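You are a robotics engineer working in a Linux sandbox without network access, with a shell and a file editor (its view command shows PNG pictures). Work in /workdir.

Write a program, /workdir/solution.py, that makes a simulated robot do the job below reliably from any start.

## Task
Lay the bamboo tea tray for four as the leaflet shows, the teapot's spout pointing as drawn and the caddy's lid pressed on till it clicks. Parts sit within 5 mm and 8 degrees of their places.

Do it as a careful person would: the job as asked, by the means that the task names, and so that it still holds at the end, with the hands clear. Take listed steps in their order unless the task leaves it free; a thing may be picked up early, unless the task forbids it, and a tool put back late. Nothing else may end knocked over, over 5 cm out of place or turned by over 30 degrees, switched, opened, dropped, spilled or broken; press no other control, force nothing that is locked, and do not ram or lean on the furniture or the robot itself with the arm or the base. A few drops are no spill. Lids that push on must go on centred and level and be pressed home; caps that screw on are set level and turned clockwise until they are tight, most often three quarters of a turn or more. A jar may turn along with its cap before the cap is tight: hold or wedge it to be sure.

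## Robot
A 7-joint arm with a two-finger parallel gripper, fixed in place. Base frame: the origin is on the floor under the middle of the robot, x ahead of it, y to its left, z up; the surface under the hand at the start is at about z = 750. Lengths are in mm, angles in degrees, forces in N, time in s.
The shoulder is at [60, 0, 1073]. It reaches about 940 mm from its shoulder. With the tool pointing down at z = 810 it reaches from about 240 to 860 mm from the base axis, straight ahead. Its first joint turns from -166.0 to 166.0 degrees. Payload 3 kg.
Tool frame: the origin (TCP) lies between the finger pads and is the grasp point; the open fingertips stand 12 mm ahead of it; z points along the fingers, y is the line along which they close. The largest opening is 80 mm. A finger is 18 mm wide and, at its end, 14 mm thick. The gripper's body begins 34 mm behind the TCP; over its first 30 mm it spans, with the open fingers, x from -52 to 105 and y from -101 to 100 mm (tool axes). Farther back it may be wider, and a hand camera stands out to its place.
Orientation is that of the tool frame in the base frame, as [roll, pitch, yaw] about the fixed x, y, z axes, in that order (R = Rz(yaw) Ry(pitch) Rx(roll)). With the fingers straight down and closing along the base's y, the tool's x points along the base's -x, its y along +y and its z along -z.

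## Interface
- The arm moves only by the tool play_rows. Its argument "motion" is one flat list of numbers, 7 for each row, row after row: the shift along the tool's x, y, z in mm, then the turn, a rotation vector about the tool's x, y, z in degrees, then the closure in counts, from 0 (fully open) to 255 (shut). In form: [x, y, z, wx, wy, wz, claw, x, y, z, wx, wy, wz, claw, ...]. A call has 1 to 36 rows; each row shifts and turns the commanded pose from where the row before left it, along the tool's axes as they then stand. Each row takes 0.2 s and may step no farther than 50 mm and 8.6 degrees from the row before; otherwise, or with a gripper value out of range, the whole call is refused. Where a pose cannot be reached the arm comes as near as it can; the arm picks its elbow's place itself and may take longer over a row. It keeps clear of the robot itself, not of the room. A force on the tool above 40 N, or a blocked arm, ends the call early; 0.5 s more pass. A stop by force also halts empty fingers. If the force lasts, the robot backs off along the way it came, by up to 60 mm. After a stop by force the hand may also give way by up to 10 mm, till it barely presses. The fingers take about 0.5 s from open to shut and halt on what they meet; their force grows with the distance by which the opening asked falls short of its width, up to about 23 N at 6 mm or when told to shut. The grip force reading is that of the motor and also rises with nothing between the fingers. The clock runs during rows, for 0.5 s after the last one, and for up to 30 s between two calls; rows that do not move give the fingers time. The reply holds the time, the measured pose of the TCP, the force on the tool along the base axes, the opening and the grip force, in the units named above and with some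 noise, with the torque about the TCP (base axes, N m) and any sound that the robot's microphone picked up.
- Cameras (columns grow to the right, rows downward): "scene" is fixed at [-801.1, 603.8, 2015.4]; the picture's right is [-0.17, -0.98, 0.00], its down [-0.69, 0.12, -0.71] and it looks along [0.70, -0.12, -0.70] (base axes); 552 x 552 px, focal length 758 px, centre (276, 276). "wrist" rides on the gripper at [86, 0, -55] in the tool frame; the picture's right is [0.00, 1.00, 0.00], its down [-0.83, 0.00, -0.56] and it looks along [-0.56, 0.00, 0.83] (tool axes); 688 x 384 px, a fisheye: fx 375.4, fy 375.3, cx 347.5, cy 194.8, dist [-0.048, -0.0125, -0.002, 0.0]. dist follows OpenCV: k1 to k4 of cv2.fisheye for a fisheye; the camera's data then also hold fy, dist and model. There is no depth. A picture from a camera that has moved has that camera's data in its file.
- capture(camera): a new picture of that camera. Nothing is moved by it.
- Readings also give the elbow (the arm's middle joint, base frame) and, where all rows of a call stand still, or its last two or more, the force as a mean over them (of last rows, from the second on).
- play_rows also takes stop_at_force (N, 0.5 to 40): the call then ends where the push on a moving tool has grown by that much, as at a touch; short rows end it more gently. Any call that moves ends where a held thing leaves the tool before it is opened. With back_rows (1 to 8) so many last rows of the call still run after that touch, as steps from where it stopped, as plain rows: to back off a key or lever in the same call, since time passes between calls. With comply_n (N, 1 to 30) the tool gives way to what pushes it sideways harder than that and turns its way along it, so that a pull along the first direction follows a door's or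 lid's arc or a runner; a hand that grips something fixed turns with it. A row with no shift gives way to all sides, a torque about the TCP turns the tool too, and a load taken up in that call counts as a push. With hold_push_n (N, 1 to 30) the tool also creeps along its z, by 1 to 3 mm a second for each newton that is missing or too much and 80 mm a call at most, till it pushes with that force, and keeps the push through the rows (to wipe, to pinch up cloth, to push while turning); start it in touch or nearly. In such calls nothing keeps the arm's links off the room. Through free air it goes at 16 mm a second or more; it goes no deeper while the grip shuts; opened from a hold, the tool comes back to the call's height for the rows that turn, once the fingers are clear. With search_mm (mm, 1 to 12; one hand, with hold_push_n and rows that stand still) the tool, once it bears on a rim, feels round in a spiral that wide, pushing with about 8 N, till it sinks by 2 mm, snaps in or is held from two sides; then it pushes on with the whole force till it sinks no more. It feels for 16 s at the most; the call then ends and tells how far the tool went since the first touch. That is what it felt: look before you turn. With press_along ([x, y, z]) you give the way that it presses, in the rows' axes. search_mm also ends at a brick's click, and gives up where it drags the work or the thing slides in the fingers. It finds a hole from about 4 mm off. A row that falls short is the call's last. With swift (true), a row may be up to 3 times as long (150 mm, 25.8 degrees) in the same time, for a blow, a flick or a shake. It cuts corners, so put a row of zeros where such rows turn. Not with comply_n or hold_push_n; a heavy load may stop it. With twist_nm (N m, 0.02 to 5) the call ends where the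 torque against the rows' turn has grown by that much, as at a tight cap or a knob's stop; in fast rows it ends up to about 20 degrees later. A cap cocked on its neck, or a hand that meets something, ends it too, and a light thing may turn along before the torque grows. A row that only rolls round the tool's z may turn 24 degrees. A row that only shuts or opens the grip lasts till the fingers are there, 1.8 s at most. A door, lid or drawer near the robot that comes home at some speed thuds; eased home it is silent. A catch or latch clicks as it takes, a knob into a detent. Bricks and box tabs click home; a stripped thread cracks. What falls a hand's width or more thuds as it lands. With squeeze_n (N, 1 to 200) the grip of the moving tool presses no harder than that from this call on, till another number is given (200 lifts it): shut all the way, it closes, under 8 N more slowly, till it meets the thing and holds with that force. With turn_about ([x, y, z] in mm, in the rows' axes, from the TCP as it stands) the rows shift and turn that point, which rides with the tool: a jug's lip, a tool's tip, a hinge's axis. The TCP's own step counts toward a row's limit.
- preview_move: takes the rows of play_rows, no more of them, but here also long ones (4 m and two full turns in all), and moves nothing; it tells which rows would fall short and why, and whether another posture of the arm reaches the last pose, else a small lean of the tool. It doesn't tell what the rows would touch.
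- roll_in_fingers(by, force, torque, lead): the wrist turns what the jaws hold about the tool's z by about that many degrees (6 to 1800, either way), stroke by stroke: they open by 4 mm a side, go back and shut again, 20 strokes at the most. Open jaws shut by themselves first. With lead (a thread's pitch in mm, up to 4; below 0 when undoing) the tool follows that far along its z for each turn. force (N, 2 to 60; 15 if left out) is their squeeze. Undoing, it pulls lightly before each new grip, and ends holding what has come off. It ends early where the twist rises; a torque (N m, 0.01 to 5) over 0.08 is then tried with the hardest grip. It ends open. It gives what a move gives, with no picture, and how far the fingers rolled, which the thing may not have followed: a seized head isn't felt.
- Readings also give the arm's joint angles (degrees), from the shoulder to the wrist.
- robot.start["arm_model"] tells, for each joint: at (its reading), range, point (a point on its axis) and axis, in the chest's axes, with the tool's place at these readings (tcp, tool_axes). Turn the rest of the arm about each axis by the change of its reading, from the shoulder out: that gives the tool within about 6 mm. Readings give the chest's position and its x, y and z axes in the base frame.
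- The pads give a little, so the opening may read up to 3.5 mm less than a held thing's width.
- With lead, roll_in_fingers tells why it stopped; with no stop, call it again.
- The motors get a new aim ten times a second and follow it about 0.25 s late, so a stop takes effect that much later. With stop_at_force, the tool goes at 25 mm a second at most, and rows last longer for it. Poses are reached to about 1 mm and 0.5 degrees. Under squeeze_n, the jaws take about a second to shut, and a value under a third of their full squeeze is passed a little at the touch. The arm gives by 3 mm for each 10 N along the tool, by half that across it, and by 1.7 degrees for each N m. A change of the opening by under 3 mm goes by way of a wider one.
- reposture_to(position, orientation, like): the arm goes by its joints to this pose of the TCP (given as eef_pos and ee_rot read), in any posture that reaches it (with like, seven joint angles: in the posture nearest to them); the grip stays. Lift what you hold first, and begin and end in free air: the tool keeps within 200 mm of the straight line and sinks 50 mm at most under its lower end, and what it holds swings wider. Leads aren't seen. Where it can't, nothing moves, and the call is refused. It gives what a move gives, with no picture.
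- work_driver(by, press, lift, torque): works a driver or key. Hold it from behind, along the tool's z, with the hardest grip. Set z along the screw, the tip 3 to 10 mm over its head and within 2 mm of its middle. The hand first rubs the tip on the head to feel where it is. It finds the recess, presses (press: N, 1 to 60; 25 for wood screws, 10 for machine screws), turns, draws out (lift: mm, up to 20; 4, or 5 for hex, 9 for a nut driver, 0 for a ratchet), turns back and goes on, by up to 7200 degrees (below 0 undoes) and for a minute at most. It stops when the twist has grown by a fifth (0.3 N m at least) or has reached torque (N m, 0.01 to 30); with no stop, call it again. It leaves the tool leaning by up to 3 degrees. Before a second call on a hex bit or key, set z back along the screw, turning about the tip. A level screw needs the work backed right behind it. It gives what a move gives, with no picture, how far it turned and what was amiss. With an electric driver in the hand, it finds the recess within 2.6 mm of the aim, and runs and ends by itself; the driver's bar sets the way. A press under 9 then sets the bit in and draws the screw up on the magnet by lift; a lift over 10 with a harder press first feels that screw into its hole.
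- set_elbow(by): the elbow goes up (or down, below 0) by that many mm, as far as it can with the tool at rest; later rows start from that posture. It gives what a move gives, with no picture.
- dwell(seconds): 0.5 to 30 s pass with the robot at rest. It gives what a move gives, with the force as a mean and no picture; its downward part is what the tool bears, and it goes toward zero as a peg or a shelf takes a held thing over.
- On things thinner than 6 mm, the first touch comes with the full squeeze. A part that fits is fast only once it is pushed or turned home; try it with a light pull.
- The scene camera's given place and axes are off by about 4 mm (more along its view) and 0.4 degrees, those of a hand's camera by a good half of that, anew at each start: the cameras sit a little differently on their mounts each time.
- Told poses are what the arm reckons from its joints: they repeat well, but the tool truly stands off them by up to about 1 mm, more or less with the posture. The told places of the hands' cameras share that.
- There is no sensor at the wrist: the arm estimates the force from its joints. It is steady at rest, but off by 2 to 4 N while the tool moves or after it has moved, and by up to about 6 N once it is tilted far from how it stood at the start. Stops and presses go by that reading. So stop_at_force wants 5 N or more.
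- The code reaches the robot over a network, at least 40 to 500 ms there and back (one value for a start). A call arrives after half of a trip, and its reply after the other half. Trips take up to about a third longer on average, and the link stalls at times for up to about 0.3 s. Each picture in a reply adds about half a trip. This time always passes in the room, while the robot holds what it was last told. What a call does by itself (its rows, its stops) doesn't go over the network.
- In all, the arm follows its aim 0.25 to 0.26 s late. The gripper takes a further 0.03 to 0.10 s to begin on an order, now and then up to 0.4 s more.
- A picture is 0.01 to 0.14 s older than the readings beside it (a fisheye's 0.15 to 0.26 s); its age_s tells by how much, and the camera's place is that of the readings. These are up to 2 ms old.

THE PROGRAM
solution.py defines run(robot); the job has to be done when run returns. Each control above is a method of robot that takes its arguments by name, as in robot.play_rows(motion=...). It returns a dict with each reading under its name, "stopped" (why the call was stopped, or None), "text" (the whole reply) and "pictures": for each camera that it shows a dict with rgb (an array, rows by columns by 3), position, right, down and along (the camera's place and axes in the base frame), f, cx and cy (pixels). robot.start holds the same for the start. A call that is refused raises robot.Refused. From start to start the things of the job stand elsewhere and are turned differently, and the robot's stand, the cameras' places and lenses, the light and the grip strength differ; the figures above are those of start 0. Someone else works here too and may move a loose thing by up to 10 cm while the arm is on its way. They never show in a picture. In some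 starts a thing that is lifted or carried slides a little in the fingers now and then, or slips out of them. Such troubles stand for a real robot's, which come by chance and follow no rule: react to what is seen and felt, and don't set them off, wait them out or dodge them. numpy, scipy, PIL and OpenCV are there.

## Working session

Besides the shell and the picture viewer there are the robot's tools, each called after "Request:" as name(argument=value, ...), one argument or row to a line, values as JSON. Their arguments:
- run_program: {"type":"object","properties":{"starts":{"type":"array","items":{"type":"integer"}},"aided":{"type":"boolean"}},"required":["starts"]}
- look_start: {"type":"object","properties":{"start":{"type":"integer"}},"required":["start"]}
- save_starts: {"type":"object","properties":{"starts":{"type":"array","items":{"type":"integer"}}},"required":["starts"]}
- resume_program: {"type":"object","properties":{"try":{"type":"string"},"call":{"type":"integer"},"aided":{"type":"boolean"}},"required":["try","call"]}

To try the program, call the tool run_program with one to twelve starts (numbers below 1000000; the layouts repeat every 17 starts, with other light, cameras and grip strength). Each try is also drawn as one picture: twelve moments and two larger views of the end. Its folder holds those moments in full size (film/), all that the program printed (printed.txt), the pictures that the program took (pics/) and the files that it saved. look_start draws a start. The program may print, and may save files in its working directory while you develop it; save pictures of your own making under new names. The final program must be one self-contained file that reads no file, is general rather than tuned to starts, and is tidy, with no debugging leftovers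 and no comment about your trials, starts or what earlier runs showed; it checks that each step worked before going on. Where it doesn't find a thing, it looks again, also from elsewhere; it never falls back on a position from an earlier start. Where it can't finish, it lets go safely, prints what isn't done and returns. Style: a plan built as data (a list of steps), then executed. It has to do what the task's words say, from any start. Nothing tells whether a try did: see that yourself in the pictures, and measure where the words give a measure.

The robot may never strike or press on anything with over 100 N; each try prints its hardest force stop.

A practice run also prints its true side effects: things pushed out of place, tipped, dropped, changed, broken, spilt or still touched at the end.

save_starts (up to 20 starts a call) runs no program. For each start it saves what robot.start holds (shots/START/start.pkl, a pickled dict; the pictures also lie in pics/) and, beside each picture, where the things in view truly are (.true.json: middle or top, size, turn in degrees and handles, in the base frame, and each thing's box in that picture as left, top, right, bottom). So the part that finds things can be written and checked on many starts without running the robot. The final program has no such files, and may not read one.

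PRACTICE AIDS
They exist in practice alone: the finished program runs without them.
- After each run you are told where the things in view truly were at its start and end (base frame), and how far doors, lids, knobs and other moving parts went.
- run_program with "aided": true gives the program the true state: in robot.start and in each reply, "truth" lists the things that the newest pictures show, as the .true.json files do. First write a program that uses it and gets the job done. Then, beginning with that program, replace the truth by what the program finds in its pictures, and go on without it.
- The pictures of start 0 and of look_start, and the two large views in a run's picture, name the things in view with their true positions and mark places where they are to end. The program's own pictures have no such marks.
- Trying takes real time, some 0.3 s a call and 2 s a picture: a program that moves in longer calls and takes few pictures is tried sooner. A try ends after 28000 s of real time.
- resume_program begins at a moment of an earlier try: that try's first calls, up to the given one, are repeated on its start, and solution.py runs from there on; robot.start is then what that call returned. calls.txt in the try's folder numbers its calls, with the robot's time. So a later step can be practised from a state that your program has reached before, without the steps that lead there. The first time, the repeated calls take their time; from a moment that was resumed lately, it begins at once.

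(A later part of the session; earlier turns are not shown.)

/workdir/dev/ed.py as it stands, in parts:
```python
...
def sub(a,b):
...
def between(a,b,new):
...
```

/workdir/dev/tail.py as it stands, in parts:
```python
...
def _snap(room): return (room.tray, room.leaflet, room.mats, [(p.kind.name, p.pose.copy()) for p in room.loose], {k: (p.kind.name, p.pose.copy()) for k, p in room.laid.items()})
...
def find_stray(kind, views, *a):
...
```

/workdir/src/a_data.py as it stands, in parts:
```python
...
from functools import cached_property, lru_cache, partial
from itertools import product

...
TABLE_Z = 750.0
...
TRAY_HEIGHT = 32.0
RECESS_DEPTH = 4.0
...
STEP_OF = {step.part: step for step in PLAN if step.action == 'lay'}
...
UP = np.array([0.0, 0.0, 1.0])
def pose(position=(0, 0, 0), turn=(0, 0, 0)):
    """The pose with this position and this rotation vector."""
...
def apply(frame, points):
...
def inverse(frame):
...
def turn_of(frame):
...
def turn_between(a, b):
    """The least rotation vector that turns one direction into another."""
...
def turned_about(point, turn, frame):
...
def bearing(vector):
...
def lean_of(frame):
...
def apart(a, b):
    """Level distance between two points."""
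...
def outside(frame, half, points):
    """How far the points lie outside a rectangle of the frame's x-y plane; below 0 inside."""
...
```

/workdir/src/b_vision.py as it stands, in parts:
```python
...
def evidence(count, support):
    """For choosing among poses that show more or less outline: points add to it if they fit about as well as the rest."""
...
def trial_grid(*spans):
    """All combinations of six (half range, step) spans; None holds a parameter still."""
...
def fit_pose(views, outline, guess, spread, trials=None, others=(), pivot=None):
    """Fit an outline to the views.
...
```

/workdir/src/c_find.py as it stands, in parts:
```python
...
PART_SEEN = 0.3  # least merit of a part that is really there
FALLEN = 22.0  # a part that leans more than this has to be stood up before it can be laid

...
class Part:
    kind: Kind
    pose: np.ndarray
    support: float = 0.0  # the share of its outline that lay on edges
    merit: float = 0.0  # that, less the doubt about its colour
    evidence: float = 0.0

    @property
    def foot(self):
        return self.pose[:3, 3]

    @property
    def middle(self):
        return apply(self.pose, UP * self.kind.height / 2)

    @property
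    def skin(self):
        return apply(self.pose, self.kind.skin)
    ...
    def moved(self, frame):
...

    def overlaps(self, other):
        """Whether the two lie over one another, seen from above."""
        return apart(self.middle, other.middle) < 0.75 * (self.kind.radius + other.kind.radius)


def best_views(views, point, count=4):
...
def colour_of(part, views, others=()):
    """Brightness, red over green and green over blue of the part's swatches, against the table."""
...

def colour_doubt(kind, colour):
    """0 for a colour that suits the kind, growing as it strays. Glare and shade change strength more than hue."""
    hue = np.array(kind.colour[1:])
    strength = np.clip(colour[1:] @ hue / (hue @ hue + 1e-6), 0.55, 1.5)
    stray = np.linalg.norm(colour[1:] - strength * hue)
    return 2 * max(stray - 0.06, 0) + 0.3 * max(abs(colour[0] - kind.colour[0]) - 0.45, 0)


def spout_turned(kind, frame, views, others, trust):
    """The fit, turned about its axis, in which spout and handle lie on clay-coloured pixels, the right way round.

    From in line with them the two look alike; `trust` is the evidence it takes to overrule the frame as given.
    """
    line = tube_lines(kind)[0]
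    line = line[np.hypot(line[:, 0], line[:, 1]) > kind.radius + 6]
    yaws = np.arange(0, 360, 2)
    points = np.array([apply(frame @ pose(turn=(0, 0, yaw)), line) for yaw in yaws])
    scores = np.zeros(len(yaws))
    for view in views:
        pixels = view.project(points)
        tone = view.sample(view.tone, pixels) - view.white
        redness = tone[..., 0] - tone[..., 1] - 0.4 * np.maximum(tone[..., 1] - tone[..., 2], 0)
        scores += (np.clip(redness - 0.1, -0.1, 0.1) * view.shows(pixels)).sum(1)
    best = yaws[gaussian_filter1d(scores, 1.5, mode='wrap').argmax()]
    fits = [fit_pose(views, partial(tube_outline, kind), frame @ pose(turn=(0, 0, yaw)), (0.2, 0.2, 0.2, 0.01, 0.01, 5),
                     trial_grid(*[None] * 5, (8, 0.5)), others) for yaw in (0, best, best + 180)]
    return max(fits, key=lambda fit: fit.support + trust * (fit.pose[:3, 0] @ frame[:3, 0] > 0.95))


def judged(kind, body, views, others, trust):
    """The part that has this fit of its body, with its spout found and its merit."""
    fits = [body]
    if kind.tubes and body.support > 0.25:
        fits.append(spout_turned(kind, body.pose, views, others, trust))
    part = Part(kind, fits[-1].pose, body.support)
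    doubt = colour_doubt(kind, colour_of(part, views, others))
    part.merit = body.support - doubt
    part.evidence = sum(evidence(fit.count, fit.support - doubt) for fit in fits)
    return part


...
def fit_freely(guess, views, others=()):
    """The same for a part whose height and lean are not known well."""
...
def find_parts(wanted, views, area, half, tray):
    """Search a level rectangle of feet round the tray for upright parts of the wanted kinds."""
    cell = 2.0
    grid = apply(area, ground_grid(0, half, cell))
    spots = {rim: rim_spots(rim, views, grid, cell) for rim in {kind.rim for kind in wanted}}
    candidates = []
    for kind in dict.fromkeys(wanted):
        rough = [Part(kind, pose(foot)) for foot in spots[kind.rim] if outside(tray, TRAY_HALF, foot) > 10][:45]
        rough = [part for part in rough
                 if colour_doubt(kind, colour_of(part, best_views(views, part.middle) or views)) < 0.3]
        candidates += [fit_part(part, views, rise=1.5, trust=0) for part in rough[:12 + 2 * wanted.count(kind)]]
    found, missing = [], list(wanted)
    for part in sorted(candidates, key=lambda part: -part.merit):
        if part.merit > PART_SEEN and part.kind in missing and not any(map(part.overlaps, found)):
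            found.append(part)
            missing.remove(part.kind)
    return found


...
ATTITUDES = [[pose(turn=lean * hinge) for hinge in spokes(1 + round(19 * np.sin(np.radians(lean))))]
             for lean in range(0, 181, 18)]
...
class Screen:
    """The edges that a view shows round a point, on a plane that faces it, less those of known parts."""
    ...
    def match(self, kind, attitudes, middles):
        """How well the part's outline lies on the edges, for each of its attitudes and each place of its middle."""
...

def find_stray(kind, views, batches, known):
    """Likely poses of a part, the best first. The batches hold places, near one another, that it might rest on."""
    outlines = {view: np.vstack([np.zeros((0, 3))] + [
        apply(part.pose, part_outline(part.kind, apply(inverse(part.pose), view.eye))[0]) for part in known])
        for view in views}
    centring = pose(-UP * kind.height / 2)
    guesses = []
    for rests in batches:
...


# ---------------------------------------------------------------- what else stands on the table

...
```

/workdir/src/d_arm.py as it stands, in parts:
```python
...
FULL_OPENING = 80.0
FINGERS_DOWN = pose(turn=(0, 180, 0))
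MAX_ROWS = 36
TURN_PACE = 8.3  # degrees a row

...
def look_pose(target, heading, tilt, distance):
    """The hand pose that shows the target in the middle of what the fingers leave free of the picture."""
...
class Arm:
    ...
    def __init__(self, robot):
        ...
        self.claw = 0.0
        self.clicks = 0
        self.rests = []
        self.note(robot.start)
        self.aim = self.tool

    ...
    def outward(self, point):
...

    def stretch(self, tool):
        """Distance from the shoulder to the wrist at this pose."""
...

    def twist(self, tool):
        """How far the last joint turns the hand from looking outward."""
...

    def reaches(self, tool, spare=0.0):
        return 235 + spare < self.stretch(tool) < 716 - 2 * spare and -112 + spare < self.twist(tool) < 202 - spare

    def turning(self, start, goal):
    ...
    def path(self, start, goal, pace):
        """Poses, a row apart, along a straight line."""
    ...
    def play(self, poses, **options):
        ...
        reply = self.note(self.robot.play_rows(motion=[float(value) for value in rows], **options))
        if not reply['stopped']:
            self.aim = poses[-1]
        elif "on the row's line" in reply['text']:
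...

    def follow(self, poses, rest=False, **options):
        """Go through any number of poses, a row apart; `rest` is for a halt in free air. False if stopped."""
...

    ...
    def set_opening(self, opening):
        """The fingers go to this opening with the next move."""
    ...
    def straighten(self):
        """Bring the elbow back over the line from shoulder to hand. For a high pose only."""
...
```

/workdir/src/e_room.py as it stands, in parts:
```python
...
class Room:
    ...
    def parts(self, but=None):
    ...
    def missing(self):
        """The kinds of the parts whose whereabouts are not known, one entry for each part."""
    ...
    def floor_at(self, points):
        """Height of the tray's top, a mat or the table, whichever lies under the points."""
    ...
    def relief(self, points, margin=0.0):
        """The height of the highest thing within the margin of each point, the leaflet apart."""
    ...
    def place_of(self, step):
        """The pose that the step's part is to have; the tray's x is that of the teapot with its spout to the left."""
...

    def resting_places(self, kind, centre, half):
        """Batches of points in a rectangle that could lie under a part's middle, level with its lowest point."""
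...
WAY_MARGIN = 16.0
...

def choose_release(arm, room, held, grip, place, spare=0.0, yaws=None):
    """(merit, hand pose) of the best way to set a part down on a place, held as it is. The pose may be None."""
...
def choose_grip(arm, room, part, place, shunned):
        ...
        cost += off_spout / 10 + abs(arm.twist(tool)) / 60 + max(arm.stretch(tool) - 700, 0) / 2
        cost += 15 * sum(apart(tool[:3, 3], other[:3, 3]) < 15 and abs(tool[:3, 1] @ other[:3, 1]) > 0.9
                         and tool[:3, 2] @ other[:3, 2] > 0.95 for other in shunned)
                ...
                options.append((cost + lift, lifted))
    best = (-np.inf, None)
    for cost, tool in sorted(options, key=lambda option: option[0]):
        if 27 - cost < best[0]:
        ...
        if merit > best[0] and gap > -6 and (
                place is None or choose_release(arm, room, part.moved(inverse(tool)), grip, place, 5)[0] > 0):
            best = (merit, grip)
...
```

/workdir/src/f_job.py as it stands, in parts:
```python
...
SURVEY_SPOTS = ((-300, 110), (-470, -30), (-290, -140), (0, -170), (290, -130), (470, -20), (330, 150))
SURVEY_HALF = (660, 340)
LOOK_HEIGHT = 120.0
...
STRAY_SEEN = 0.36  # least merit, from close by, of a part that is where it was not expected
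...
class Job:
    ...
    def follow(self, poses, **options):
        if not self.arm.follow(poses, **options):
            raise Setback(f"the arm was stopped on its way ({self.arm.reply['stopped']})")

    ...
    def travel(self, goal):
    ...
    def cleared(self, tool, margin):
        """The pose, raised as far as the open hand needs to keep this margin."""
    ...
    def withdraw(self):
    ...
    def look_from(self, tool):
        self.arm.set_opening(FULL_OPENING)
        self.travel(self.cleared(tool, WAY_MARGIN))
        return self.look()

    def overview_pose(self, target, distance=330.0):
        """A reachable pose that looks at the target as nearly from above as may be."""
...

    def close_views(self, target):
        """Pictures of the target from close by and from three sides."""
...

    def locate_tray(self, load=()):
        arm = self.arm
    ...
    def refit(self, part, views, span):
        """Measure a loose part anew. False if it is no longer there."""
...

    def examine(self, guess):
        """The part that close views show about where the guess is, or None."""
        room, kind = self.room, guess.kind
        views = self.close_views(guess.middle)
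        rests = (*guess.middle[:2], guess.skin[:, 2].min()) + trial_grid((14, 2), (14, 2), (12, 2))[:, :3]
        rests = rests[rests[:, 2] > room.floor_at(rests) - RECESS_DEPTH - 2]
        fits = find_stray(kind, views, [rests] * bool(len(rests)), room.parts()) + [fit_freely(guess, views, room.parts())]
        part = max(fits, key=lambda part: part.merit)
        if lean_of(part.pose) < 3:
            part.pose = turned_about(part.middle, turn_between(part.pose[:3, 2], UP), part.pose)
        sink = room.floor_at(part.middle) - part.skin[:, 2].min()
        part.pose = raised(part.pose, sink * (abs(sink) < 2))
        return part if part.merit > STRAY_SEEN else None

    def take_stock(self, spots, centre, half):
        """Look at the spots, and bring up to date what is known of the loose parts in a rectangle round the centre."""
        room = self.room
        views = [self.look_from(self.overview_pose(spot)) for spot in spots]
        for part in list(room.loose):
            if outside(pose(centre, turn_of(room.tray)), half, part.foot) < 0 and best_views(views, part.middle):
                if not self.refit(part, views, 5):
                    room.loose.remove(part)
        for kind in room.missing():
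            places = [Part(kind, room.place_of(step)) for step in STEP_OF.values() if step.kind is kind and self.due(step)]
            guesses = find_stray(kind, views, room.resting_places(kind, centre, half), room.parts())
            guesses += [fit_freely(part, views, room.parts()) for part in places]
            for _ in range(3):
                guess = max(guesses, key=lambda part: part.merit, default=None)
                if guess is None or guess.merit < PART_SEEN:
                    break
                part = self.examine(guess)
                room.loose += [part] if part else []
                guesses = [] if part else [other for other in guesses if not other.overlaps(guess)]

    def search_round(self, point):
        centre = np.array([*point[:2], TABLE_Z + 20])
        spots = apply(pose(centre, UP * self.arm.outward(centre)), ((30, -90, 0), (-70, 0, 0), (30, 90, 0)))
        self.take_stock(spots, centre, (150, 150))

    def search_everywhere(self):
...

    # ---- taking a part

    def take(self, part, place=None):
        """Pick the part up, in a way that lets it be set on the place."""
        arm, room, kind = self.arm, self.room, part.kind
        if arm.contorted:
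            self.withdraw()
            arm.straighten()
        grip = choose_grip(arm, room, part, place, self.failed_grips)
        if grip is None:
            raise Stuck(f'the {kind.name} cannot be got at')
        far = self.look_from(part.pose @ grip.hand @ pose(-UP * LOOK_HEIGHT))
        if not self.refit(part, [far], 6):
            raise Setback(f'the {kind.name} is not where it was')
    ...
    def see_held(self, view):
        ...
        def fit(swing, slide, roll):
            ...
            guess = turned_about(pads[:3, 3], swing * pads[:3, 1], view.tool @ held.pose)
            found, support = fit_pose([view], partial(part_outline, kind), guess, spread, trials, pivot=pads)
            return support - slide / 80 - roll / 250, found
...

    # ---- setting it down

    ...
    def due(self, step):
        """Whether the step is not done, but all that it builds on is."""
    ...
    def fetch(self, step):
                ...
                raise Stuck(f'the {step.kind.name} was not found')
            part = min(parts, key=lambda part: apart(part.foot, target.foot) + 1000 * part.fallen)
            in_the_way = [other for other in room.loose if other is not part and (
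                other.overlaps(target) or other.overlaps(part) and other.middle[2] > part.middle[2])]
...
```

```bash
cd /workdir; sed -n 414,480p src/f_job.py; cat dev/tail.py dev/drop.py dev/mk.sh dev/ed.py dev/sum.py dev/sh.sh dev/v.py dev/tr.py dev/h.py
```

```text
    # ---- setbacks

    def free_hand(self):
        """Let go where the hand is: lower what it holds till that rests on something, open, and rise."""
        arm = self.arm
        if self.holding():
            arm.move(self.hover_pose(arm.aim, TABLE_Z - 5), 2, stop_at_force=6)
        self.held = None
        arm.fingers(arm.opening + 10)
        self.go(raised(arm.aim, np.clip(1000 - arm.aim[2, 3], 0, 60)), 10)

    def recover(self):
        """Empty the hand after a setback, and see how things stand."""
        point = self.arm.position
        if self.holding():
            self.park()
        else:
            self.free_hand()
        if self.room is not None:
            if outside(self.room.tray, TRAY_HALF, point) < 100:
                self.inspect()
            self.search_round(point)

    def attempt(self, action, *arguments):
        """Do something, and give the setback that it met, if any."""
        try:
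            action(*arguments)
        except (Setback, self.robot.Refused) as setback:
            print(f'Setback: {setback}.')
            return setback
        return None

    def persist(self, action, *arguments, wanted=lambda: True):
        """Try something till it works, recovering from each setback."""
        for _ in range(ATTEMPTS):
            setback = self.attempt(action, *arguments) if wanted() else None
            if setback is None or isinstance(setback, Stuck):
                return
            if self.attempt(self.recover) and self.attempt(self.recover):
                self.attempt(self.free_hand)

    def work(self, plan):
        """Do the plan's steps in their order, and again those that do not hold. Gives the steps that are not done."""
        self.persist(self.survey)
        if self.room is None:
            return plan
        for _ in range(ROUNDS):
            for step in plan:
                self.persist(getattr(self, step.action), step, wanted=partial(self.due, step))
            self.persist(self.inspect)
            if all(map(self.done, plan)):
                break
        self.attempt(self.withdraw)
        return [step for step in plan if not self.done(step)]


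def run(robot):
    undone = Job(robot).work(PLAN)
    for step in undone:
        print(f'Not done: {step.action} the {step.part}.')
    if not undone:
        print('The tray is laid for four.')


# ======== DEV
import pickle, traceback, time, builtins
np.set_printoptions(precision=1, suppress=True, linewidth=200)
_out = open('log.txt', 'w'); _looks = []; _fits = []; _rooms = []; _n = [0]
def L(*a): builtins.print(*a, file=_out, flush=True)
def print(*a):
    L('PRINT', *a)
    if not a[0].startswith('Setback'): builtins.print(*a)
def P(T): return f'{T[:3, 3]}{turn_of(T)}'
def PP(p): return 'None' if p is None else f'{p.kind.name} m{p.merit:.2f}/{p.support:.2f} {p.middle.round()} l{lean_of(p.pose):.0f}'
class _Spy:
    def __init__(s, r): s._r = r; s.start = r.start; s.Refused = r.Refused
    def __getattr__(s, name):
        def call(**kw):
            rep = getattr(s._r, name)(**kw); _n[0] += 1
            if name == 'capture':
                _looks.append(dict(pic=dict(rep['pictures']['wrist'], rgb=None), truth=rep.get('truth'), call=_n[0]))
            else:
                extra = [l for l in rep['text'].split('\n') if l.split(':')[0] not in ('clock', 'eef_pos', 'ee_rot', 'contact_force', 'wrist_torque', 'opening', 'grip_force', 'joint angles', 'elbow', "joints allow a turn about the tool's z of", 'chest position', 'chest axes', 'stops so far')]
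                L(f"    #{_n[0]} {name[:4]} n{len(kw.get('motion', [])) // 7} t{rep.get('clock')} p{rep.get('eef_pos')} F{rep.get('contact_force')} o{rep.get('opening')} g{rep.get('grip_force')} J{np.round(rep.get('joint angles', [])).astype(int)}", ' '.join(extra).replace("the force on the tool changed by as much as was asked; the commanded pose now lies on the row's line, as far along as the tool got", 'TOUCH').replace('(the readings are from after the stop); the commanded pose is now the measured one', '[reset]').replace('; the commanded pose is now the measured one', ''))
            return rep
        return call
_look = Job.look
def look(s):
    v = _look(s); v.id = len(_looks) - 1; _looks[-1].update(tool=v.tool, opening=s.arm.opening, mount=s.mount); return v
Job.look = look
def _wrap(name, before=None, after=None):
    f = getattr(Job, name)
    def g(s, *a, **k):
        b = before(s, *a) if before else None
        r = s._r = f(s, *a, **k)
        if after: after(s, b, *a)
        return r
    setattr(Job, name, g)
def _rec(tag, kind, guess, found, ids, others=()): _fits.append((tag, kind.name, guess, found, ids, [(p.kind.name, p.pose.copy()) for p in others]))
def _snap(room): return (room.tray, room.leaflet, room.mats, [(p.kind.name, p.pose.copy()) for p in room.loose], {k: (p.kind.name, p.pose.copy()) for k, p in room.laid.items()})
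_fit_part = fit_part
def fit_part(guess, views, others=(), *a, **k):
    r = _fit_part(guess, views, others, *a, **k)
    if k.get('trust', 1):
        L(f'  fit {r.kind.name} v{[v.id for v in views]} merit {r.merit if 'trust' not in k else r.support:.2f} at {r.foot} d{r.foot - guess.foot} {turn_of(inverse(guess.pose) @ r.pose)}'); _rec('fit' if 'trust' not in k else 'check', r.kind, guess.pose, r.pose, [v.id for v in views], others)
    return r
_choose_grip = choose_grip
def choose_grip(arm, room, part, *a):
    g = _choose_grip(arm, room, part, *a); _rooms.append(('grip', _n[0], _snap(room), room.loose.index(part)))
    if g: T = part.pose @ g.hand; L(f'  grip {part.kind.name} l{lean_of(part.pose):.0f} tilt {-np.degrees(np.arcsin(T[2, 0])):.0f} gap {room.hand_clearance(T, g.width, g.spread, part):.1f} stretch {arm.stretch(T):.0f} twist {arm.twist(T):.0f} after {lean_of(stance(part.moved(inverse(T)), g.width)):.0f}')
    return g
_choose_parking = choose_parking
def choose_parking(arm, room, held, g):
    T = _choose_parking(arm, room, held, g)
    if T is not None: L(f'  park {PP(held.moved(T))} tilt {-np.degrees(np.arcsin(T[2, 0])):.0f} gap {room.hand_clearance(T, g.width, g.slack):.1f} twist {arm.twist(T):.0f}')
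    return T
_find_stray = find_stray
def find_stray(kind, views, *a):
    t = time.process_time(); r = _find_stray(kind, views, *a)
    L(f'  stray v{views[0].id if views else None}+{len(views)} {time.process_time() - t:.0f}s', '; '.join(PP(p) for p in r[:2])); return r
def _true(p):
    T = [t for l in _looks[-3:] for t in (l['truth'] or []) if 'tilt' in t and apart(t['centre'], p.middle) < 30 and t['size'][0] < 200]
    return {(t['name'], *t['centre'], t['tilt']) for t in T}
def _held(s, b, *a):
    L(f'  held v{len(_looks) - 1} merit {s.held.merit:.2f} foot d{s.held.foot - b[:3, 3]} turn {turn_of(s.held.pose @ inverse(b))} o{s.arm.opening}'); _rec('held', s.held.kind, s.arm.tool @ b, s.arm.tool @ s.held.pose, [len(_looks) - 1])
_wrap('see_held', lambda s, *a: s.held.pose.copy(), _held)
for _a in ('lay', 'press'): _wrap(_a, lambda s, step: L('STEP', step.part, 'call', _n[0], 'cpu', round(time.process_time())))
_wrap('seat', lambda s, *a: _n[0], lambda s, b, *a: L('  short', round(s._r, 1), 'calls', _n[0] - b))
_wrap('examine', lambda s, g: _rooms.append(('examine', len(_looks), _snap(s.room), g.kind.name, g.pose)), lambda s, b, g: L('  examined', PP(s._r), 'TRUE', _true(g)))
_wrap('follow_tray', lambda s, v: s.room.tray, lambda s, b, v: (not s._r or np.abs(b - s.room.tray).max() > 1.5) and L('  TRAY moved', s._r, v.id, P(inverse(b) @ s.room.tray)))
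_wrap('take_stock', lambda s, spots, *a: _rooms.append(('stock', len(_looks), _snap(s.room), len(spots), *a)), lambda s, b, *a: L('  stock missing', [k.name for k in s.room.missing()]))
_wrap('survey', None, lambda s, b: L('tray', P(s.room.tray), 'mount', P(inverse(NOMINAL_MOUNT) @ s.mount), 'leaf', P(inverse(s.room.tray) @ s.room.leaflet), 'mats', len(s.room.mats), len(s.room.loose), min((round(float(p.merit), 2), p.kind.name) for p in s.room.loose)))
_run = run
def run(robot):
    try: _run(_Spy(robot))
    except Exception: L(traceback.format_exc(-3)); builtins.print('CRASH')
    pickle.dump((_looks, _fits), open('dev.pkl', 'wb')); pickle.dump(_rooms, open('rooms.pkl', 'wb'))

# ======== practice only: let parts fall on purpose, to exercise the recovery
_travel = Job.travel; _dropped = set(); _rng = [None]
def travel(s, goal):
    if _rng[0] is None: _rng[0] = np.random.default_rng(int(abs(s.robot.start['pictures']['scene']['position'][0]) * 10) + SEED)
    rng = _rng[0]
    if s.held is None or s.held.kind in _dropped: return _travel(s, goal)
    _dropped.add(s.held.kind)
    if rng.random() > SHARE or s.held.kind.name in SPARED: return _travel(s, goal)
    way = choose_way(s.arm, s.room, s.held, goal); k = int(rng.integers(2, len(way)))
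    tumble = rng.random() < TUMBLE and not s.held.kind.grip_r and not s.held.kind.tubes
    if tumble: k = k // 2 + 1
    s.follow(way[:k])
    if tumble:
        s.go(raised(s.arm.aim, 45)); s.go(s.arm.aim @ pose(turn=(0, rng.uniform(35, 65), 0)))
    L('DROP', s.held.kind.name, 'tumble' * tumble, k, len(way), s.held.moved(s.arm.tool).middle)
    s.arm.fingers(min(s.grip.width + 25, 80)); s.go(raised(s.arm.aim, 40)); s.arm.fingers(0)
    raise Setback('dropped')
Job.travel = travel
#!/bin/bash
# mk.sh [share tumble seed spared]
cd /workdir
if [ -z "$1" ]; then cat src/*.py dev/tail.py > solution.py; else (cat src/*.py dev/tail.py; echo "SHARE, TUMBLE, SEED, SPARED = $1, $2, ${3:-0}, '${4:-}'.split(',')"; cat dev/drop.py) > solution.py; fi
python3 -m py_compile solution.py
import glob
def sub(a,b):
    fs=[f for f in sorted(glob.glob('/workdir/src/*.py')) if a in open(f).read()]
    assert len(fs)==1 and open(fs[0]).read().count(a)==1,(len(fs),a)
    s=open(fs[0]).read();open(fs[0],'w').write(s.replace(a,b))
def between(a,b,new):
    fs=[f for f in sorted(glob.glob('/workdir/src/*.py')) if a in open(f).read()]
    assert len(fs)==1,(len(fs),a)
    s=open(fs[0]).read();i=s.index(a);j=s.index(b,i) if b else len(s);open(fs[0],'w').write(s[:i]+new+s[j:])
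import sys,re
for run in [a for a in sys.argv[1:] if a[0]!='-']:
    print('==',run)
    step='';line=[]
    for l in open(run+'/log.txt'):
        l=re.sub(r'(\d)\.(?=[ \]])',r'\1',re.sub(r'\[ +','[',re.sub(r'(?<=\S) +',' ',l.rstrip())))
        v=[float(x) for x in re.findall(r'-?\d+\.?\d*',l.split('merit')[-1])]
        if l.startswith('STEP'): step=l[5:].split(' call')[0]
        elif l.startswith('  short'):
            a=l.split();line.append(f'{step[:3]}{step[-1]} {a[1]}'+(f'/{a[3]}' if int(a[3])>3 else ''))
        elif l.startswith('    #'):
            t=re.sub(r'.*J\[[^]]*\] ?','',l);t=re.sub(r'mean force: \[[^]]*\]','',t);t=re.sub(r'stopped in row \d+: TOUCH','',t).strip()
            if t and t!='heard: snap': print(' ',step,re.sub(r' J\[.*','',l.strip()),t[:160])
        elif l.startswith('  held'):
            if v[0]<.4 or (max(map(abs,v[1:4]))>2.5 or max(map(abs,v[4:7]))>3) and step!='pot dish': print(' ',step,l.strip())
        elif l.startswith('  fit'):
            if v[0]<.36 or max(map(abs,v[4:7]))>2.5: print(l[:100])
        elif l.startswith('  grip'):
            if float(re.search(r'gap (\S+)',l)[1])<2 or ' l0 ' not in l: print(l)
        elif l.startswith('tray'): print('  ',l[l.index('mats'):])
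        elif l.startswith('  stray') and '-s' not in sys.argv or l in('  stock missing []','PRINT Setback: dropped.') or 'held thing left' in l: pass
        else: print(l.replace('PRINT ','')[:200])
    if '-q' not in sys.argv: print('  ',' '.join(line))
#!/bin/bash
# run from to
sed -n "/$2/,/$3/p" runs/$1/log.txt | sed -E 's/ J\[[^]]*\]//; s/play //; s/^ +//; s/ t[0-9.]+ p/ /; s/, / /g; s/stopped in row/stop/; s/mean force.*\]//' | cut -c1-${4:-170}
exec(open('/workdir/dev/h.py').read())
K={k.name:k for k in KINDS}
def load(run):
    looks,fits=pickle.load(open(run+'/dev.pkl','rb'))
    files=sorted(glob.glob(run+'/pics/*_wrist.png'),key=lambda f:int(f.split('/')[-1].split('_')[0]))
    files=files[len(files)-len(looks):]
    cache={}
    def view(i):
        if i not in cache:
            l=looks[i];rgb=cv2.imread(files[i])[...,::-1]
            v=View(dict(l['pic'],rgb=rgb),l['tool'],l['opening'],l['mount'] if i>12 else looks[-1]['mount']);v.raw=rgb;v.id=i;v.truth=l['truth'];v.opening=l['opening'];cache[i]=v
        return cache[i]
    return view,fits,looks
def tile(v,kind,T,size=400,draw=True,margin=1.5):
    c=apply(T,UP*kind.height/2);px=v.project(c[None])[0]
    r=margin*np.hypot(kind.radius,kind.height/2)*v.focal[0]/np.linalg.norm(v.eye-c)
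    s=size/(2*r);M=np.array([[s,0,size/2-s*px[0]],[0,s,size/2-s*px[1]]])
    im=cv2.warpAffine(np.ascontiguousarray(v.raw[...,::-1]),M,(size,size),flags=cv2.INTER_CUBIC)
    im=(255*(im/255.)**0.7).astype(np.uint8)
    if draw:
        p,_=part_outline(kind,apply(inverse(T),v.eye));q=v.project(apply(T,p))
        for u in q[v.shows(q)]@M[:,:2].T+M[:,2]: cv2.circle(im,tuple(np.round(u).astype(int).tolist()),1,(0,255,0),-1)
    cv2.putText(im,str(v.id),(3,14),0,0.5,(0,0,255),1)
    return im
def sheet(tiles,cols,name='tmp/a.png'):
    tiles=list(tiles)
    while len(tiles)%cols: tiles.append(np.zeros_like(tiles[0]))
    cv2.imwrite(name,np.vstack([np.hstack(tiles[k:k+cols]) for k in range(0,len(tiles),cols)]))
def mkroom(s): return Room(s[0],s[1],s[2],[Part(K[n],p) for n,p in s[3]],{k:Part(K[n],p) for k,(n,p) in s[4].items()})
def PP(p): return 'None' if p is None else f'm{p.merit:.2f}/{p.support:.2f} e{p.evidence:.0f} {p.middle.round().astype(int)} l{lean_of(p.pose):.0f}'
import pickle,sys
looks,fits=pickle.load(open(sys.argv[1]+'/dev.pkl','rb'))
last={}
for i,l in enumerate(looks):
    o=[]
    T=l['truth']
    if isinstance(T,dict): T=T.get('things') or sum([v if isinstance(v,list) else v.get('things',[]) for v in T.values()],[])
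    for t in T or []:
        key=(t['name'],tuple(t['centre']),t['tilt'])
        if key not in last and i>11 and 740<t['centre'][2]: o.append(f"{t['name']} {[int(c) for c in t['centre']]} t{t['tilt']} {[int(c) for c in t['foot_top_z']]}")
        last[key]=1
    if o: print(i,l['call'],'; '.join(o))
import glob,pickle,json,time,re,sys
exec(compile(''.join(open(f).read() for f in sorted(glob.glob('/workdir/src/*.py'))),'ALL','exec'))
KINDS = list(dict.fromkeys(step.kind for step in PLAN))
np.set_printoptions(precision=2,suppress=True,linewidth=200)
def truth(n):
    T=[]
    for c in('scene','wrist'):
        for t in json.load(open(f'/workdir/shots/{n%17}/pics/000_{c}.true.json'))['things']:
            if t['centre'] not in [u['centre'] for u in T]: T.append(t)
    return T
```

```bash
cd /workdir; cat tmp/s4.py tmp/s5.py; cat tmp/t6.py; ls runs
```

```text
exec(open('/workdir/dev/v.py').read())
def flip(p): return replace(p,pose=turned_about(p.middle,180*p.pose[:3,0],p.pose))
import collections
res=collections.defaultdict(list)
for run in ['runs/009_start%d'%n for n in (19,20,21,22,24,25,26,27)]:
    view,fits,looks=load(run)
    for tag,name,g,f,ids,o in fits:
        if len(ids)==2 and tag=='fit' and looks[ids[1]]['tool'][2,3]<900:
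            V=[view(i) for i in ids]+best_views([view(i) for i in range(5,12)],f[:3,3],1);O=[Part(K[n],p) for n,p in o]
            a=fit_freely(Part(K[name],f),V,O);b=fit_freely(flip(a),V,O)
            res[name].append((a.merit,a.merit-b.merit,a.evidence/max(b.evidence,1),lean_of(a.pose),a.foot[2]-f[2,3]))
for n,r in res.items():
    r=np.array(r);print(n,len(r),'merit',np.percentile(r[:,0],[0,50]),'dmerit',np.percentile(r[:,1],[0,50]),'eratio',np.percentile(r[:,2],[0,20,50]),'lean',np.percentile(r[:,3],[50,100]),'dz',np.percentile(r[:,4],[0,50,100]))
for run,sel in (('runs/011_start11',(24,38,68,90,96,102,108,114,120,152,195)),('runs/011_start12',(25,31,99,102,105,127,187,201,207,219))):
    view,fits,looks=load(run)
    for r in pickle.load(open(run+'/rooms.pkl','rb')):
        if r[0]=='examine' and r[1] in sel:
            room=mkroom(r[2]);V=[view(r[1]+k) for k in range(3)];g=Part(K[r[3]],r[4])
            a=fit_freely(fit_freely(g,V,room.parts()),V,room.parts());b=fit_freely(flip(a),V,room.parts());c=fit_freely(Part(g.kind,pose(a.middle-UP*g.kind.height/2)),V,room.parts())
            print(r[1],r[3],PP(a),'|',PP(b),'|',PP(c))
exec(open('/workdir/dev/v.py').read())
run='runs/011_start12';view,fits,looks=load(run)
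R=[r for r in pickle.load(open(run+'/rooms.pkl','rb')) if r[0]=='stock'];print([(r[1],r[3]) for r in R][:8])
r=R[1];room=mkroom(r[2]);V=[view(r[1]+k) for k in range(r[3])]
for p in find_stray(CADDY,V,room.resting_places(CADDY,r[4],r[5]),room.parts())[:4]: print(PP(p))
best=max((fit_freely(Part(CADDY,pose((x,y,782))),V,room.parts()) for x in range(490,520,6) for y in range(380,410,6)),key=lambda p:p.support)
print(PP(best),colour_of(best,V),len(best_views(V,best.middle)))
sheet([tile(v,CADDY,best.pose,300) for v in V],3)
exec(open('/workdir/dev/v.py').read())
def survey_room(run):
    view,fits,looks=load(run)
    first=min(f[4][0] for f in fits)
    views=[view(i) for i in range(first-11,first)]
    tray=pickle.load(open(run+'/trays.pkl','rb'))[0][1]
    area = tray @ pose((0, 20, MAT_HEIGHT / 2 - TRAY_HEIGHT))
    return view,Room(tray, find_leaflet(views, tray), find_mats(views, area, SURVEY_HALF),find_parts([step.kind for step in STEP_OF.values()], views, area, SURVEY_HALF, tray))
class R: start=pickle.load(open('shots/0/start.pkl','rb'))
for run,ids,name,c in (('runs/009_start19',(35,36),'pitcher',(560,380,770)),('runs/009_start26',(49,50),'strainer',(638,490,770))):
    view,room=survey_room(run);print(len(room.loose))
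    for p in room.loose: p.pose=raised(p.pose,room.floor_at(p.foot)-p.foot[2])
    arm=Arm(R)
    for step in STEP_OF.values():
        p=[p for p in room.loose if p.kind is step.kind][0]
        t=time.time();g=choose_grip(arm,room,p,room.place_of(step),[]);room.loose.remove(p)
        if step.part==name: break
        T=p.pose@g.hand;held=p.moved(inverse(T));arm.aim=arm.tool=raised(T,12);arm.opening=g.width
        goal=raised(choose_release(arm,room,held,g,room.place_of(step))[1],25+40*(step.part=='infuser'));t1=time.time()
        way=choose_way(arm,room,held,goal)
        d=[inverse(a)@b for a,b in zip([arm.aim]+way,way)]
        print(step.part,round(t1-t,1),round(time.time()-t1,1),len(way),'maxstep',round(max(np.linalg.norm(x[:3,3]) for x in d)),round(max(np.linalg.norm(turn_of(x)) for x in d),1),[int(held.moved(w).foot[2]-room.floor_at(held.moved(w).foot)) for w in way])
        room.laid[step.part]=Part(step.kind,room.place_of(step))
    t=time.time();r=find_stray(K[name],[view(i) for i in ids],room.resting_places(K[name],np.array(c),(150,150)),room.parts())
    print(time.time()-t)
    for p in r[:6]: print(round(p.merit,2),round(p.support,2),p.middle,round(lean_of(p.pose)),round(bearing(p.pose[:3,2])))
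    p=r[0];room.loose.append(p);t=time.time();g=choose_grip(arm,room,p,None,[]);T=p.pose@g.hand;held=p.moved(inverse(T))
    print(time.time()-t,'tilt',-np.degrees(np.arcsin(T[2, 0])),'gap',room.hand_clearance(T, g.width, g.spread, p),'after',lean_of(stance(held,g.width)),T[:3,3])
    room.loose.remove(p);arm.aim=arm.tool=T;T=choose_parking(arm,room,held,g);print(time.time()-t,T[:3,3],-np.degrees(np.arcsin(T[2, 0])),room.hand_clearance(T,g.width,g.slack),held.moved(T).skin[:,2].min())
002_start0
003_start0
004_start1
005_start10
005_start11
005_start12
005_start13
005_start2
005_start6
006_start0
007_start0
008_start1
008_start10
008_start13
008_start6
009_start19
009_start20
009_start21
009_start22
009_start24
009_start25
009_start26
009_start27
010_start0
011_start11
011_start12
```

```bash
cd /workdir; cat > tmp/e20.py <<'EOF'
exec(open('/workdir/dev/ed.py').read())
# 1 see_held
between("            found, support = fit_pose([view], partial(part_outline, kind), guess, spread, trials, pivot=pads)", "    # ---- setting it down", '''            found = fit_pose([view], partial(part_outline, kind), guess, spread, trials, pivot=pads)
            return found._replace(support=found.support - slide / 80 - roll / 250)

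        sag = 15 if kind.grip_r else 0
        fits = [fit(0, 2, sag), fit(0, 2, 15)] + [fit(swing, 9, sag) for swing in range(-24, 25, 8)]
        found, held.merit, _ = max(fits, key=lambda fit: evidence(fit.count, fit.support))
        if held.merit > PART_SEEN:
            held.pose = inverse(view.tool) @ found

''')
# colour
sub('''    doubt = colour_doubt(kind, colour_of(part, views, others))
''','''    doubt = colour_doubt(part, views, others)
''')
between("def colour_doubt(kind, colour):", "def spout_turned", '''def colour_doubt(part, views, others=()):
    """0 for a colour that suits the part, growing as it strays. Glare and shade change strength more than hue."""
    brightness, *hue = colour_of(part, best_views(views, part.middle) or views, others)
    on_tray = part.skin[:, 2].min() > TABLE_Z + TRAY_HEIGHT / 2
    hues, own = hue - np.outer((0, 0.5, 1), BAMBOO_GLOW) * on_tray, np.array(part.kind.colour[1:])
    strengths = np.clip(hues @ own / (own @ own + 1e-6), 0.55, 1.5)
    stray = np.linalg.norm(hues - np.outer(strengths, own), axis=1).min()
    return 2 * max(stray - 0.06, 0) + 0.3 * max(abs(brightness - part.kind.colour[0]) - 0.45, 0)


''')
sub('''FALLEN = 22.0''','''BAMBOO_GLOW = (0.02, 0.2)  # the hue that the tray can lend to what stands on it
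FALLEN = 22.0''')
sub('''        rough = [part for part in rough
                 if colour_doubt(kind, colour_of(part, best_views(views, part.middle) or views)) < 0.3]
''','''        rough = [part for part in rough if colour_doubt(part, views) < 0.3]
''')
sub('''    def overlaps(self, other):''','''    def turned(self, axis):
        """The part, turned about its middle till its own axis points this way."""
        return replace(self, pose=pose(self.middle, turn_between(self.pose[:3, 2], axis + 1e-6 * self.pose[:3, 1]))
                       @ pose(-self.middle) @ self.pose)

    def overlaps(self, other):''')
sub('''        return replace(self, pose=pose(self.middle, turn_between(self.pose[:3, 2], axis + 1e-6 * self.pose[:3, 1]))
                       @ pose(-self.middle) @ self.pose)
''','''        turn = turn_between(self.pose[:3, 2], axis + 1e-6 * self.pose[:3, 1])
        return replace(self, pose=turned_about(self.middle, turn, self.pose))
''')
between("def find_stray(kind, views, batches, known):", "# ---------------------------------------------------------------- what else", '''def find_stray(kind, views, batches, room):
    """Likely poses of a part, the best first. The batches hold places, near one another, that it might rest on."""
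    known = [(tray_outline, room.tray)] + [(partial(part_outline, part.kind), part.pose) for part in room.parts()]
    edges = {view: np.vstack([apply(frame, outline(apply(inverse(frame), view.eye))[0]) for outline, frame in known])
             for view in views}
    centring = pose(-UP * kind.height / 2)
    guesses = []
    for rests in batches:
        centre = rests.mean(0) + UP * 20
        screens = [Screen(view, centre, edges[view]) for view in best_views(views, centre, 3)]
        for attitudes in ATTITUDES if screens else ():
            middles = rests - UP * apply(attitudes[0] @ centring, kind.skin)[:, 2].min()
            scores = sum(screen.match(kind, attitudes, middles) for screen in screens) / (len(screens) + 0.5)
            guesses += [(row.max(), middles[row.argmax()], attitude) for row, attitude in zip(scores, attitudes)]
    rough = []
    for _, middle, attitude in sorted(guesses, key=lambda guess: -guess[0])[:1500]:
        part = Part(kind, pose(middle) @ attitude @ centring)
        repeats = any(np.linalg.norm(other.middle - middle) < 15 and other.pose[:3, 2] @ attitude[:3, 2] > 0.88
                      for other in rough)
        if len(rough) < 20 and not repeats and colour_doubt(part, views) < 0.3:
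            rough.append(part)
    return likeliest(rough, views, room)


def likeliest(guesses, views, room):
    """Those fits of the guesses that could be true, the best first."""
    fits = [fit_freely(guess, views, room.parts()) for guess in guesses]
    return sorted((part for part in fits if part.merit > PART_SEEN and room.bears(part)), key=lambda part: -part.evidence)


''')
sub('''    def resting_places(self''','''    def bears(self, part):
        """Whether a part could lie like this: not in the air, not sunk into the floor and not within another."""
        skin = part.skin
        sunk = skin[:, 2] < self.floor_at(skin) - RECESS_DEPTH - 2.5
        return (sunk.mean() < 0.06 and (skin[:, 2] - self.relief(skin, 4)).min() < 5
                and all(np.linalg.norm(part.middle - other.middle) > 12 for other in self.parts()))

    def resting_places(self''')
between("    def close_views(self, target):", "    def locate_tray", '''    def views_round(self, target, distance):
        """Pictures of the target from three sides, as far as the arm reaches them."""
        arm, views = self.arm, []
        for turns in ((-100, -70, -40), (20, 0), (140, 110, 80, 50)):
            tools = (self.cleared(look_pose(target, arm.outward(target) + turn, tilt, distance), WAY_MARGIN)
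                     for tilts in ((0, -15, 15), (-35, 30)) for turn, tilt in product(turns, tilts))
            views += [self.look_from(tool) for tool in tools if arm.reaches(tool, 10)][:1]
        return views

''')
sub('''            views += [self.look_from(tool) for tool in tools if arm.reaches(tool, 10)][:1]
''','''            tool = next((tool for tool in tools if arm.reaches(tool, 10)), None)
            views += [] if tool is None else [self.look_from(tool)]
''')
between("    def examine(self, guess):", "    # ---- taking a part", '''    def examine(self, guess):
        """The part that close views show about where the guess is, or None."""
        room = self.room
        views = self.views_round(guess.middle, 190)
        rests = (*guess.middle[:2], guess.skin[:, 2].min()) + trial_grid((14, 2), (14, 2), (12, 2))[:, :3]
        rests = rests[rests[:, 2] > room.floor_at(rests) - RECESS_DEPTH - 2]
        fits = likeliest([guess, *find_stray(guess.kind, views, [rests] * bool(len(rests)), room)[:2]], views, room)
        twins = [part.turned(axis) for part in fits[:1] for axis in (-part.pose[:3, 2], UP)]
        fits = likeliest(fits + likeliest(twins, views, room), views, room)
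        if not fits or fits[0].merit < STRAY_SEEN:
            return None
        part = fits[0].turned(UP) if lean_of(fits[0].pose) < 3.5 else fits[0]
        sink = room.floor_at(part.middle) - part.skin[:, 2].min()
        return part.moved(pose(UP * sink * (abs(sink) < 2)))

    def take_stock(self, views, centre, half):
        """Bring up to date what is known of the loose parts in a rectangle round the centre."""
        room = self.room
        for part in list(room.loose):
            if outside(pose(centre, turn_of(room.tray)), half, part.foot) < 0 and best_views(views, part.middle):
                if not self.refit(part, views, 5):
                    room.loose.remove(part)
        for kind in room.missing():
            steps = [step for step in STEP_OF.values() if step.kind is kind and self.due(step)]
            guesses = find_stray(kind, views, room.resting_places(kind, centre, half), room)[:6]
            guesses = likeliest(guesses + [Part(kind, room.place_of(step)) for step in steps], views, room)
            guesses = [guess for k, guess in enumerate(guesses) if not any(map(guess.overlaps, guesses[:k]))]
            room.loose += islice(filter(None, map(self.examine, guesses[:3])), 1)

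    def search_round(self, point):
        centre = np.array([*point[:2], TABLE_Z + 20])
        self.take_stock(self.views_round(centre, 310), centre, (150, 150))

    def search_everywhere(self):
        tray = self.room.tray
        views = [self.look_from(self.overview_pose(apply(tray, (x, y, -20)))) for x, y in SURVEY_SPOTS]
        self.take_stock(views + self.views_round(tray[:3, 3], 310), tray[:3, 3], SURVEY_HALF)

''')
sub("from itertools import product","from itertools import islice, product")
# arm
between("    def stretch(self, tool):", "    def twist(self, tool):", '''    def wrist(self, tool):
        """The way from the shoulder to the wrist at this pose, along the tool's axis and across it."""
        x, y, z = apply(inverse(tool), self.shoulder)
        return -z - HAND_LENGTH, np.hypot(x, y) - WRIST_OFFSET

    def stretch(self, tool):
        return float(np.hypot(*self.wrist(tool)))

    def bend(self, tool):
        """How far the wrist bends the hand inward from the line between elbow and wrist."""
        cosine = (FOREARM ** 2 + self.stretch(tool) ** 2 - UPPER_ARM ** 2) / (2 * FOREARM * self.stretch(tool))
        return bearing(self.wrist(tool)) - np.degrees(np.arccos(min(cosine, 1)))

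''')
sub('''        return 235 + spare < self.stretch(tool) < 716 - 2 * spare and -112 + spare < self.twist(tool) < 202 - spare
''','''        return (235 + 4 * spare < self.stretch(tool) < 716 - 2 * spare and self.bend(tool) > spare - 14
                and spare - 112 < self.twist(tool) < 202 - spare)
''')
sub('''MAX_ROWS = 36
''','''UPPER_ARM, FOREARM, WRIST_OFFSET, HAND_LENGTH = 327.0, 393.0, 88.0, 207.0
MAX_ROWS = 36
''')
between("        if not reply['stopped']:\n            self.aim = poses[-1]", "    def follow(self, poses, rest", '''        self.stop = reply['stopped'] or ('out of reach' if 'out of reach' in reply['text'] else None)
        if not self.stop:
            self.aim = poses[-1]
        elif "on the row's line" in reply['text']:
            passed = [tool for start, goal in zip(line, poses) for tool in self.path(start, goal, 0.2)]
            self.aim = min(passed, key=lambda tool: np.linalg.norm(tool[:3, 3] - self.position))
        else:
            self.aim, self.rests = self.tool, []
        return not self.stop

''')
sub("        self.clicks = 0\n","        self.clicks = 0\n        self.stop = None  # why the latest call ended early\n")
sub('''f"the arm was stopped on its way ({self.arm.reply['stopped']})"''',"f'the arm was stopped on its way ({self.arm.stop})'")
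# release / grips
sub("def choose_release(arm, room, held, grip, place, spare=0.0, yaws=None):","def choose_release(arm, room, held, grip, place, spare=0.0, yaws=None):")
sub('''    best = (-np.inf, None)
    for cost, tool in sorted''','''    best, vacated = (-np.inf, None), replace(room, loose=[other for other in room.loose if other is not part])
    for cost, tool in sorted''')
sub("choose_release(arm, room, part.moved(inverse(tool)), grip, place, 5)","choose_release(arm, vacated, part.moved(inverse(tool)), grip, place, 5)")
sub('''        cost += 15 * sum(apart''','''        cost += 20 * (part.fallen and not arm.reaches(tool, 10))
        cost += 15 * sum(apart''')
sub('''        if arm.contorted:
            self.withdraw()
            arm.straighten()
        grip = choose_grip''','''        grip = choose_grip''')
sub('''        self.arm.set_opening(FULL_OPENING)
        self.travel(self.cleared(tool, WAY_MARGIN))''','''        self.arm.set_opening(FULL_OPENING)
        if self.arm.contorted:
            self.withdraw()
            self.arm.straighten()
        self.travel(self.cleared(tool, WAY_MARGIN))''')
sub('''        far = self.look_from(part.pose @ grip.hand @ pose(-UP * LOOK_HEIGHT))
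''','''        behind = self.cleared(part.pose @ grip.hand @ pose(-UP * LOOK_HEIGHT), WAY_MARGIN)
        far = self.look_from(behind if arm.reaches(behind) else self.overview_pose(part.middle, 220))
''')
sub('''            part = min(parts, key=lambda part: apart(part.foot, target.foot) + 1000 * part.fallen)
''','''            part = min(parts, key=lambda part: apart(part.foot, target.foot) + 1000 * part.fallen + 600 * part.mishaps)
''')
sub('''    evidence: float = 0.0

    @property
    def foot''','''    evidence: float = 0.0
    mishaps: int = 0  # how often it could not be taken

    @property
    def foot''')
sub('''        arm, room, kind = self.arm, self.room, part.kind
''','''        arm, room, kind = self.arm, self.room, part.kind
        part.mishaps += 1
''')
sub("    mishaps: int = 0  # how often it could not be taken","    tries: int = 0  # how often the hand has set out to take it")
sub("600 * part.mishaps","600 * part.tries");sub("part.mishaps += 1","part.tries += 1")
s=open('/workdir/dev/tail.py').read()
s=s.replace("            rep = getattr(s._r, name)(**kw); _n[0] += 1","            if _n[0] > 750: raise RuntimeError('call limit')\n            rep = getattr(s._r, name)(**kw); _n[0] += 1")
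s=s.replace("lambda s, spots, *a: _rooms.append(('stock', len(_looks), _snap(s.room), len(spots), *a))","lambda s, views, *a: _rooms.append(('stock', len(_looks) - len(views), _snap(s.room), len(views), *a))")
s=s.replace("m{p.merit:.2f}/{p.support:.2f} {p.middle","m{p.merit:.2f} e{p.evidence:.0f} {p.middle")
open('/workdir/dev/tail.py','w').write(s)
EOF
cp -r src src_v2; python3 tmp/e20.py && bash dev/mk.sh; grep -n "out of reach" runs/011_*/log.txt | sed 's/.*J\[/J[/' | cut -c1-330 | sort | uniq | head -5; grep -n -B14 "pot dish is no longer" runs/011_start12/log.txt | cut -c1-170 | head -40
```

```text
J[   0   -8   38  174 -119   51  -13] out of reach, approached as far as the arm can: row 29 (row 29: joint 4 at its end (1 is at the shoulder); short by 12.0 mm and 6.0 degrees)
J[ -8 -22  36 169 -80  18 119] out of reach, approached as far as the arm can: row 17 (row 17: the arm would meet the robot's body; short by 16.0 mm and 0.0 degrees)
J[ 17  80  88  23 -74 141  15] out of reach, approached as far as the arm can: row 4 (row 4: the arm is stretched; short by 12.0 mm and 2.0 degrees)
J[ 30  69   2  32   4 131   6] out of reach, approached as far as the arm can: row 11 (row 11: the arm is stretched; short by 10.0 mm and 2.0 degrees)
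J[ 31  91  63   7 -59 141   5] out of reach, approached as far as the arm can: row 3 (row 3: joint 4 at its end (1 is at the shoulder); short by 4.0 mm and 0.0 degrees)
1139-    #942 play n9 t1992.9 p[526.6, 257.5, 1017.0] F[1.3, 2.4, 2.4] o80.1 g0.1 J[142 -68 -84 103 -54 106  40] mean force: [1.42, 2.52, 2.61]
1140-    #944 play n9 t1995.8 p[390.3, 267.2, 1017.1] F[2.9, 0.3, 2.5] o80.1 g0.0 J[135 -70 -76 126 -51 103  46] mean force: [2.71, 0.28, 2.72]
1141-    #946 play n9 t1998.7 p[410.0, 402.7, 1017.1] F[0.6, -0.4, 2.4] o80.1 g0.1 J[162 -66 -85 103 -53 105  39] mean force: [0.94, -0.72, 2.1]
1142-  fit coaster v[325, 326, 327] merit 0.81 at [488.7 356.6 787.2] d[ 0.2  0.4 -0. ] [-0. -0. -0.]
1143-  stock missing []
1144-    #948 play n8 t2000.4 p[426.6, 408.0, 1010.9] F[0.6, 0.7, 2.7] o80.1 g0.1 J[164 -60 -90 101 -49 100  35] out of reach, approached as far as the arm can: row 3 (ro
1145-    #950 play n9 t2001.8 p[425.6, 409.0, 1010.6] F[1.5, -0.1, 2.5] o80.1 g0.1 J[164 -60 -90 101 -49 100  35] out of reach, approached as far as the arm can: row 2 (r
1146-  fit white cup v[328, 329] merit 0.57 at [368.7 468.7 787.2] d[0.3 0.8 0. ] [-0.  0.  0.]
1147-  fit green cup v[328, 329] merit 0.62 at [308.9 524.7 787.3] d[-0.4 -0.   0. ] [-0. -0.  0.]
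1148-  fit strainer v[328, 329] merit 0.78 at [498.1 501.1 831.1] d[-0.1  0.2  0. ] [0. 0. 0.]
1149-  fit caddy lid v[328, 329] merit 0.60 at [563.  438.8 831.2] d[ 0.3  0.6 -0. ] [-0.  0. -0.]
1150-  fit pot dish v[328, 329] merit 0.00 at [401.5 585.  778.2] d[0. 0. 0.] [ 0. -0. -0.]
1151-    #952 play n10 t2003.4 p[426.4, 410.1, 1009.7] F[0.9, -0.7, 3.0] o80.1 g0.1 J[164 -60 -91 101 -50 100  35] out of reach, approached as far as the arm can: row 2 (
1152-  fit pot dish v[330] merit 0.00 at [401.9 585.2 778.4] d[0. 0. 0.] [ 0. -0.  0.]
1153:PRINT The pot dish is no longer on its place.
```

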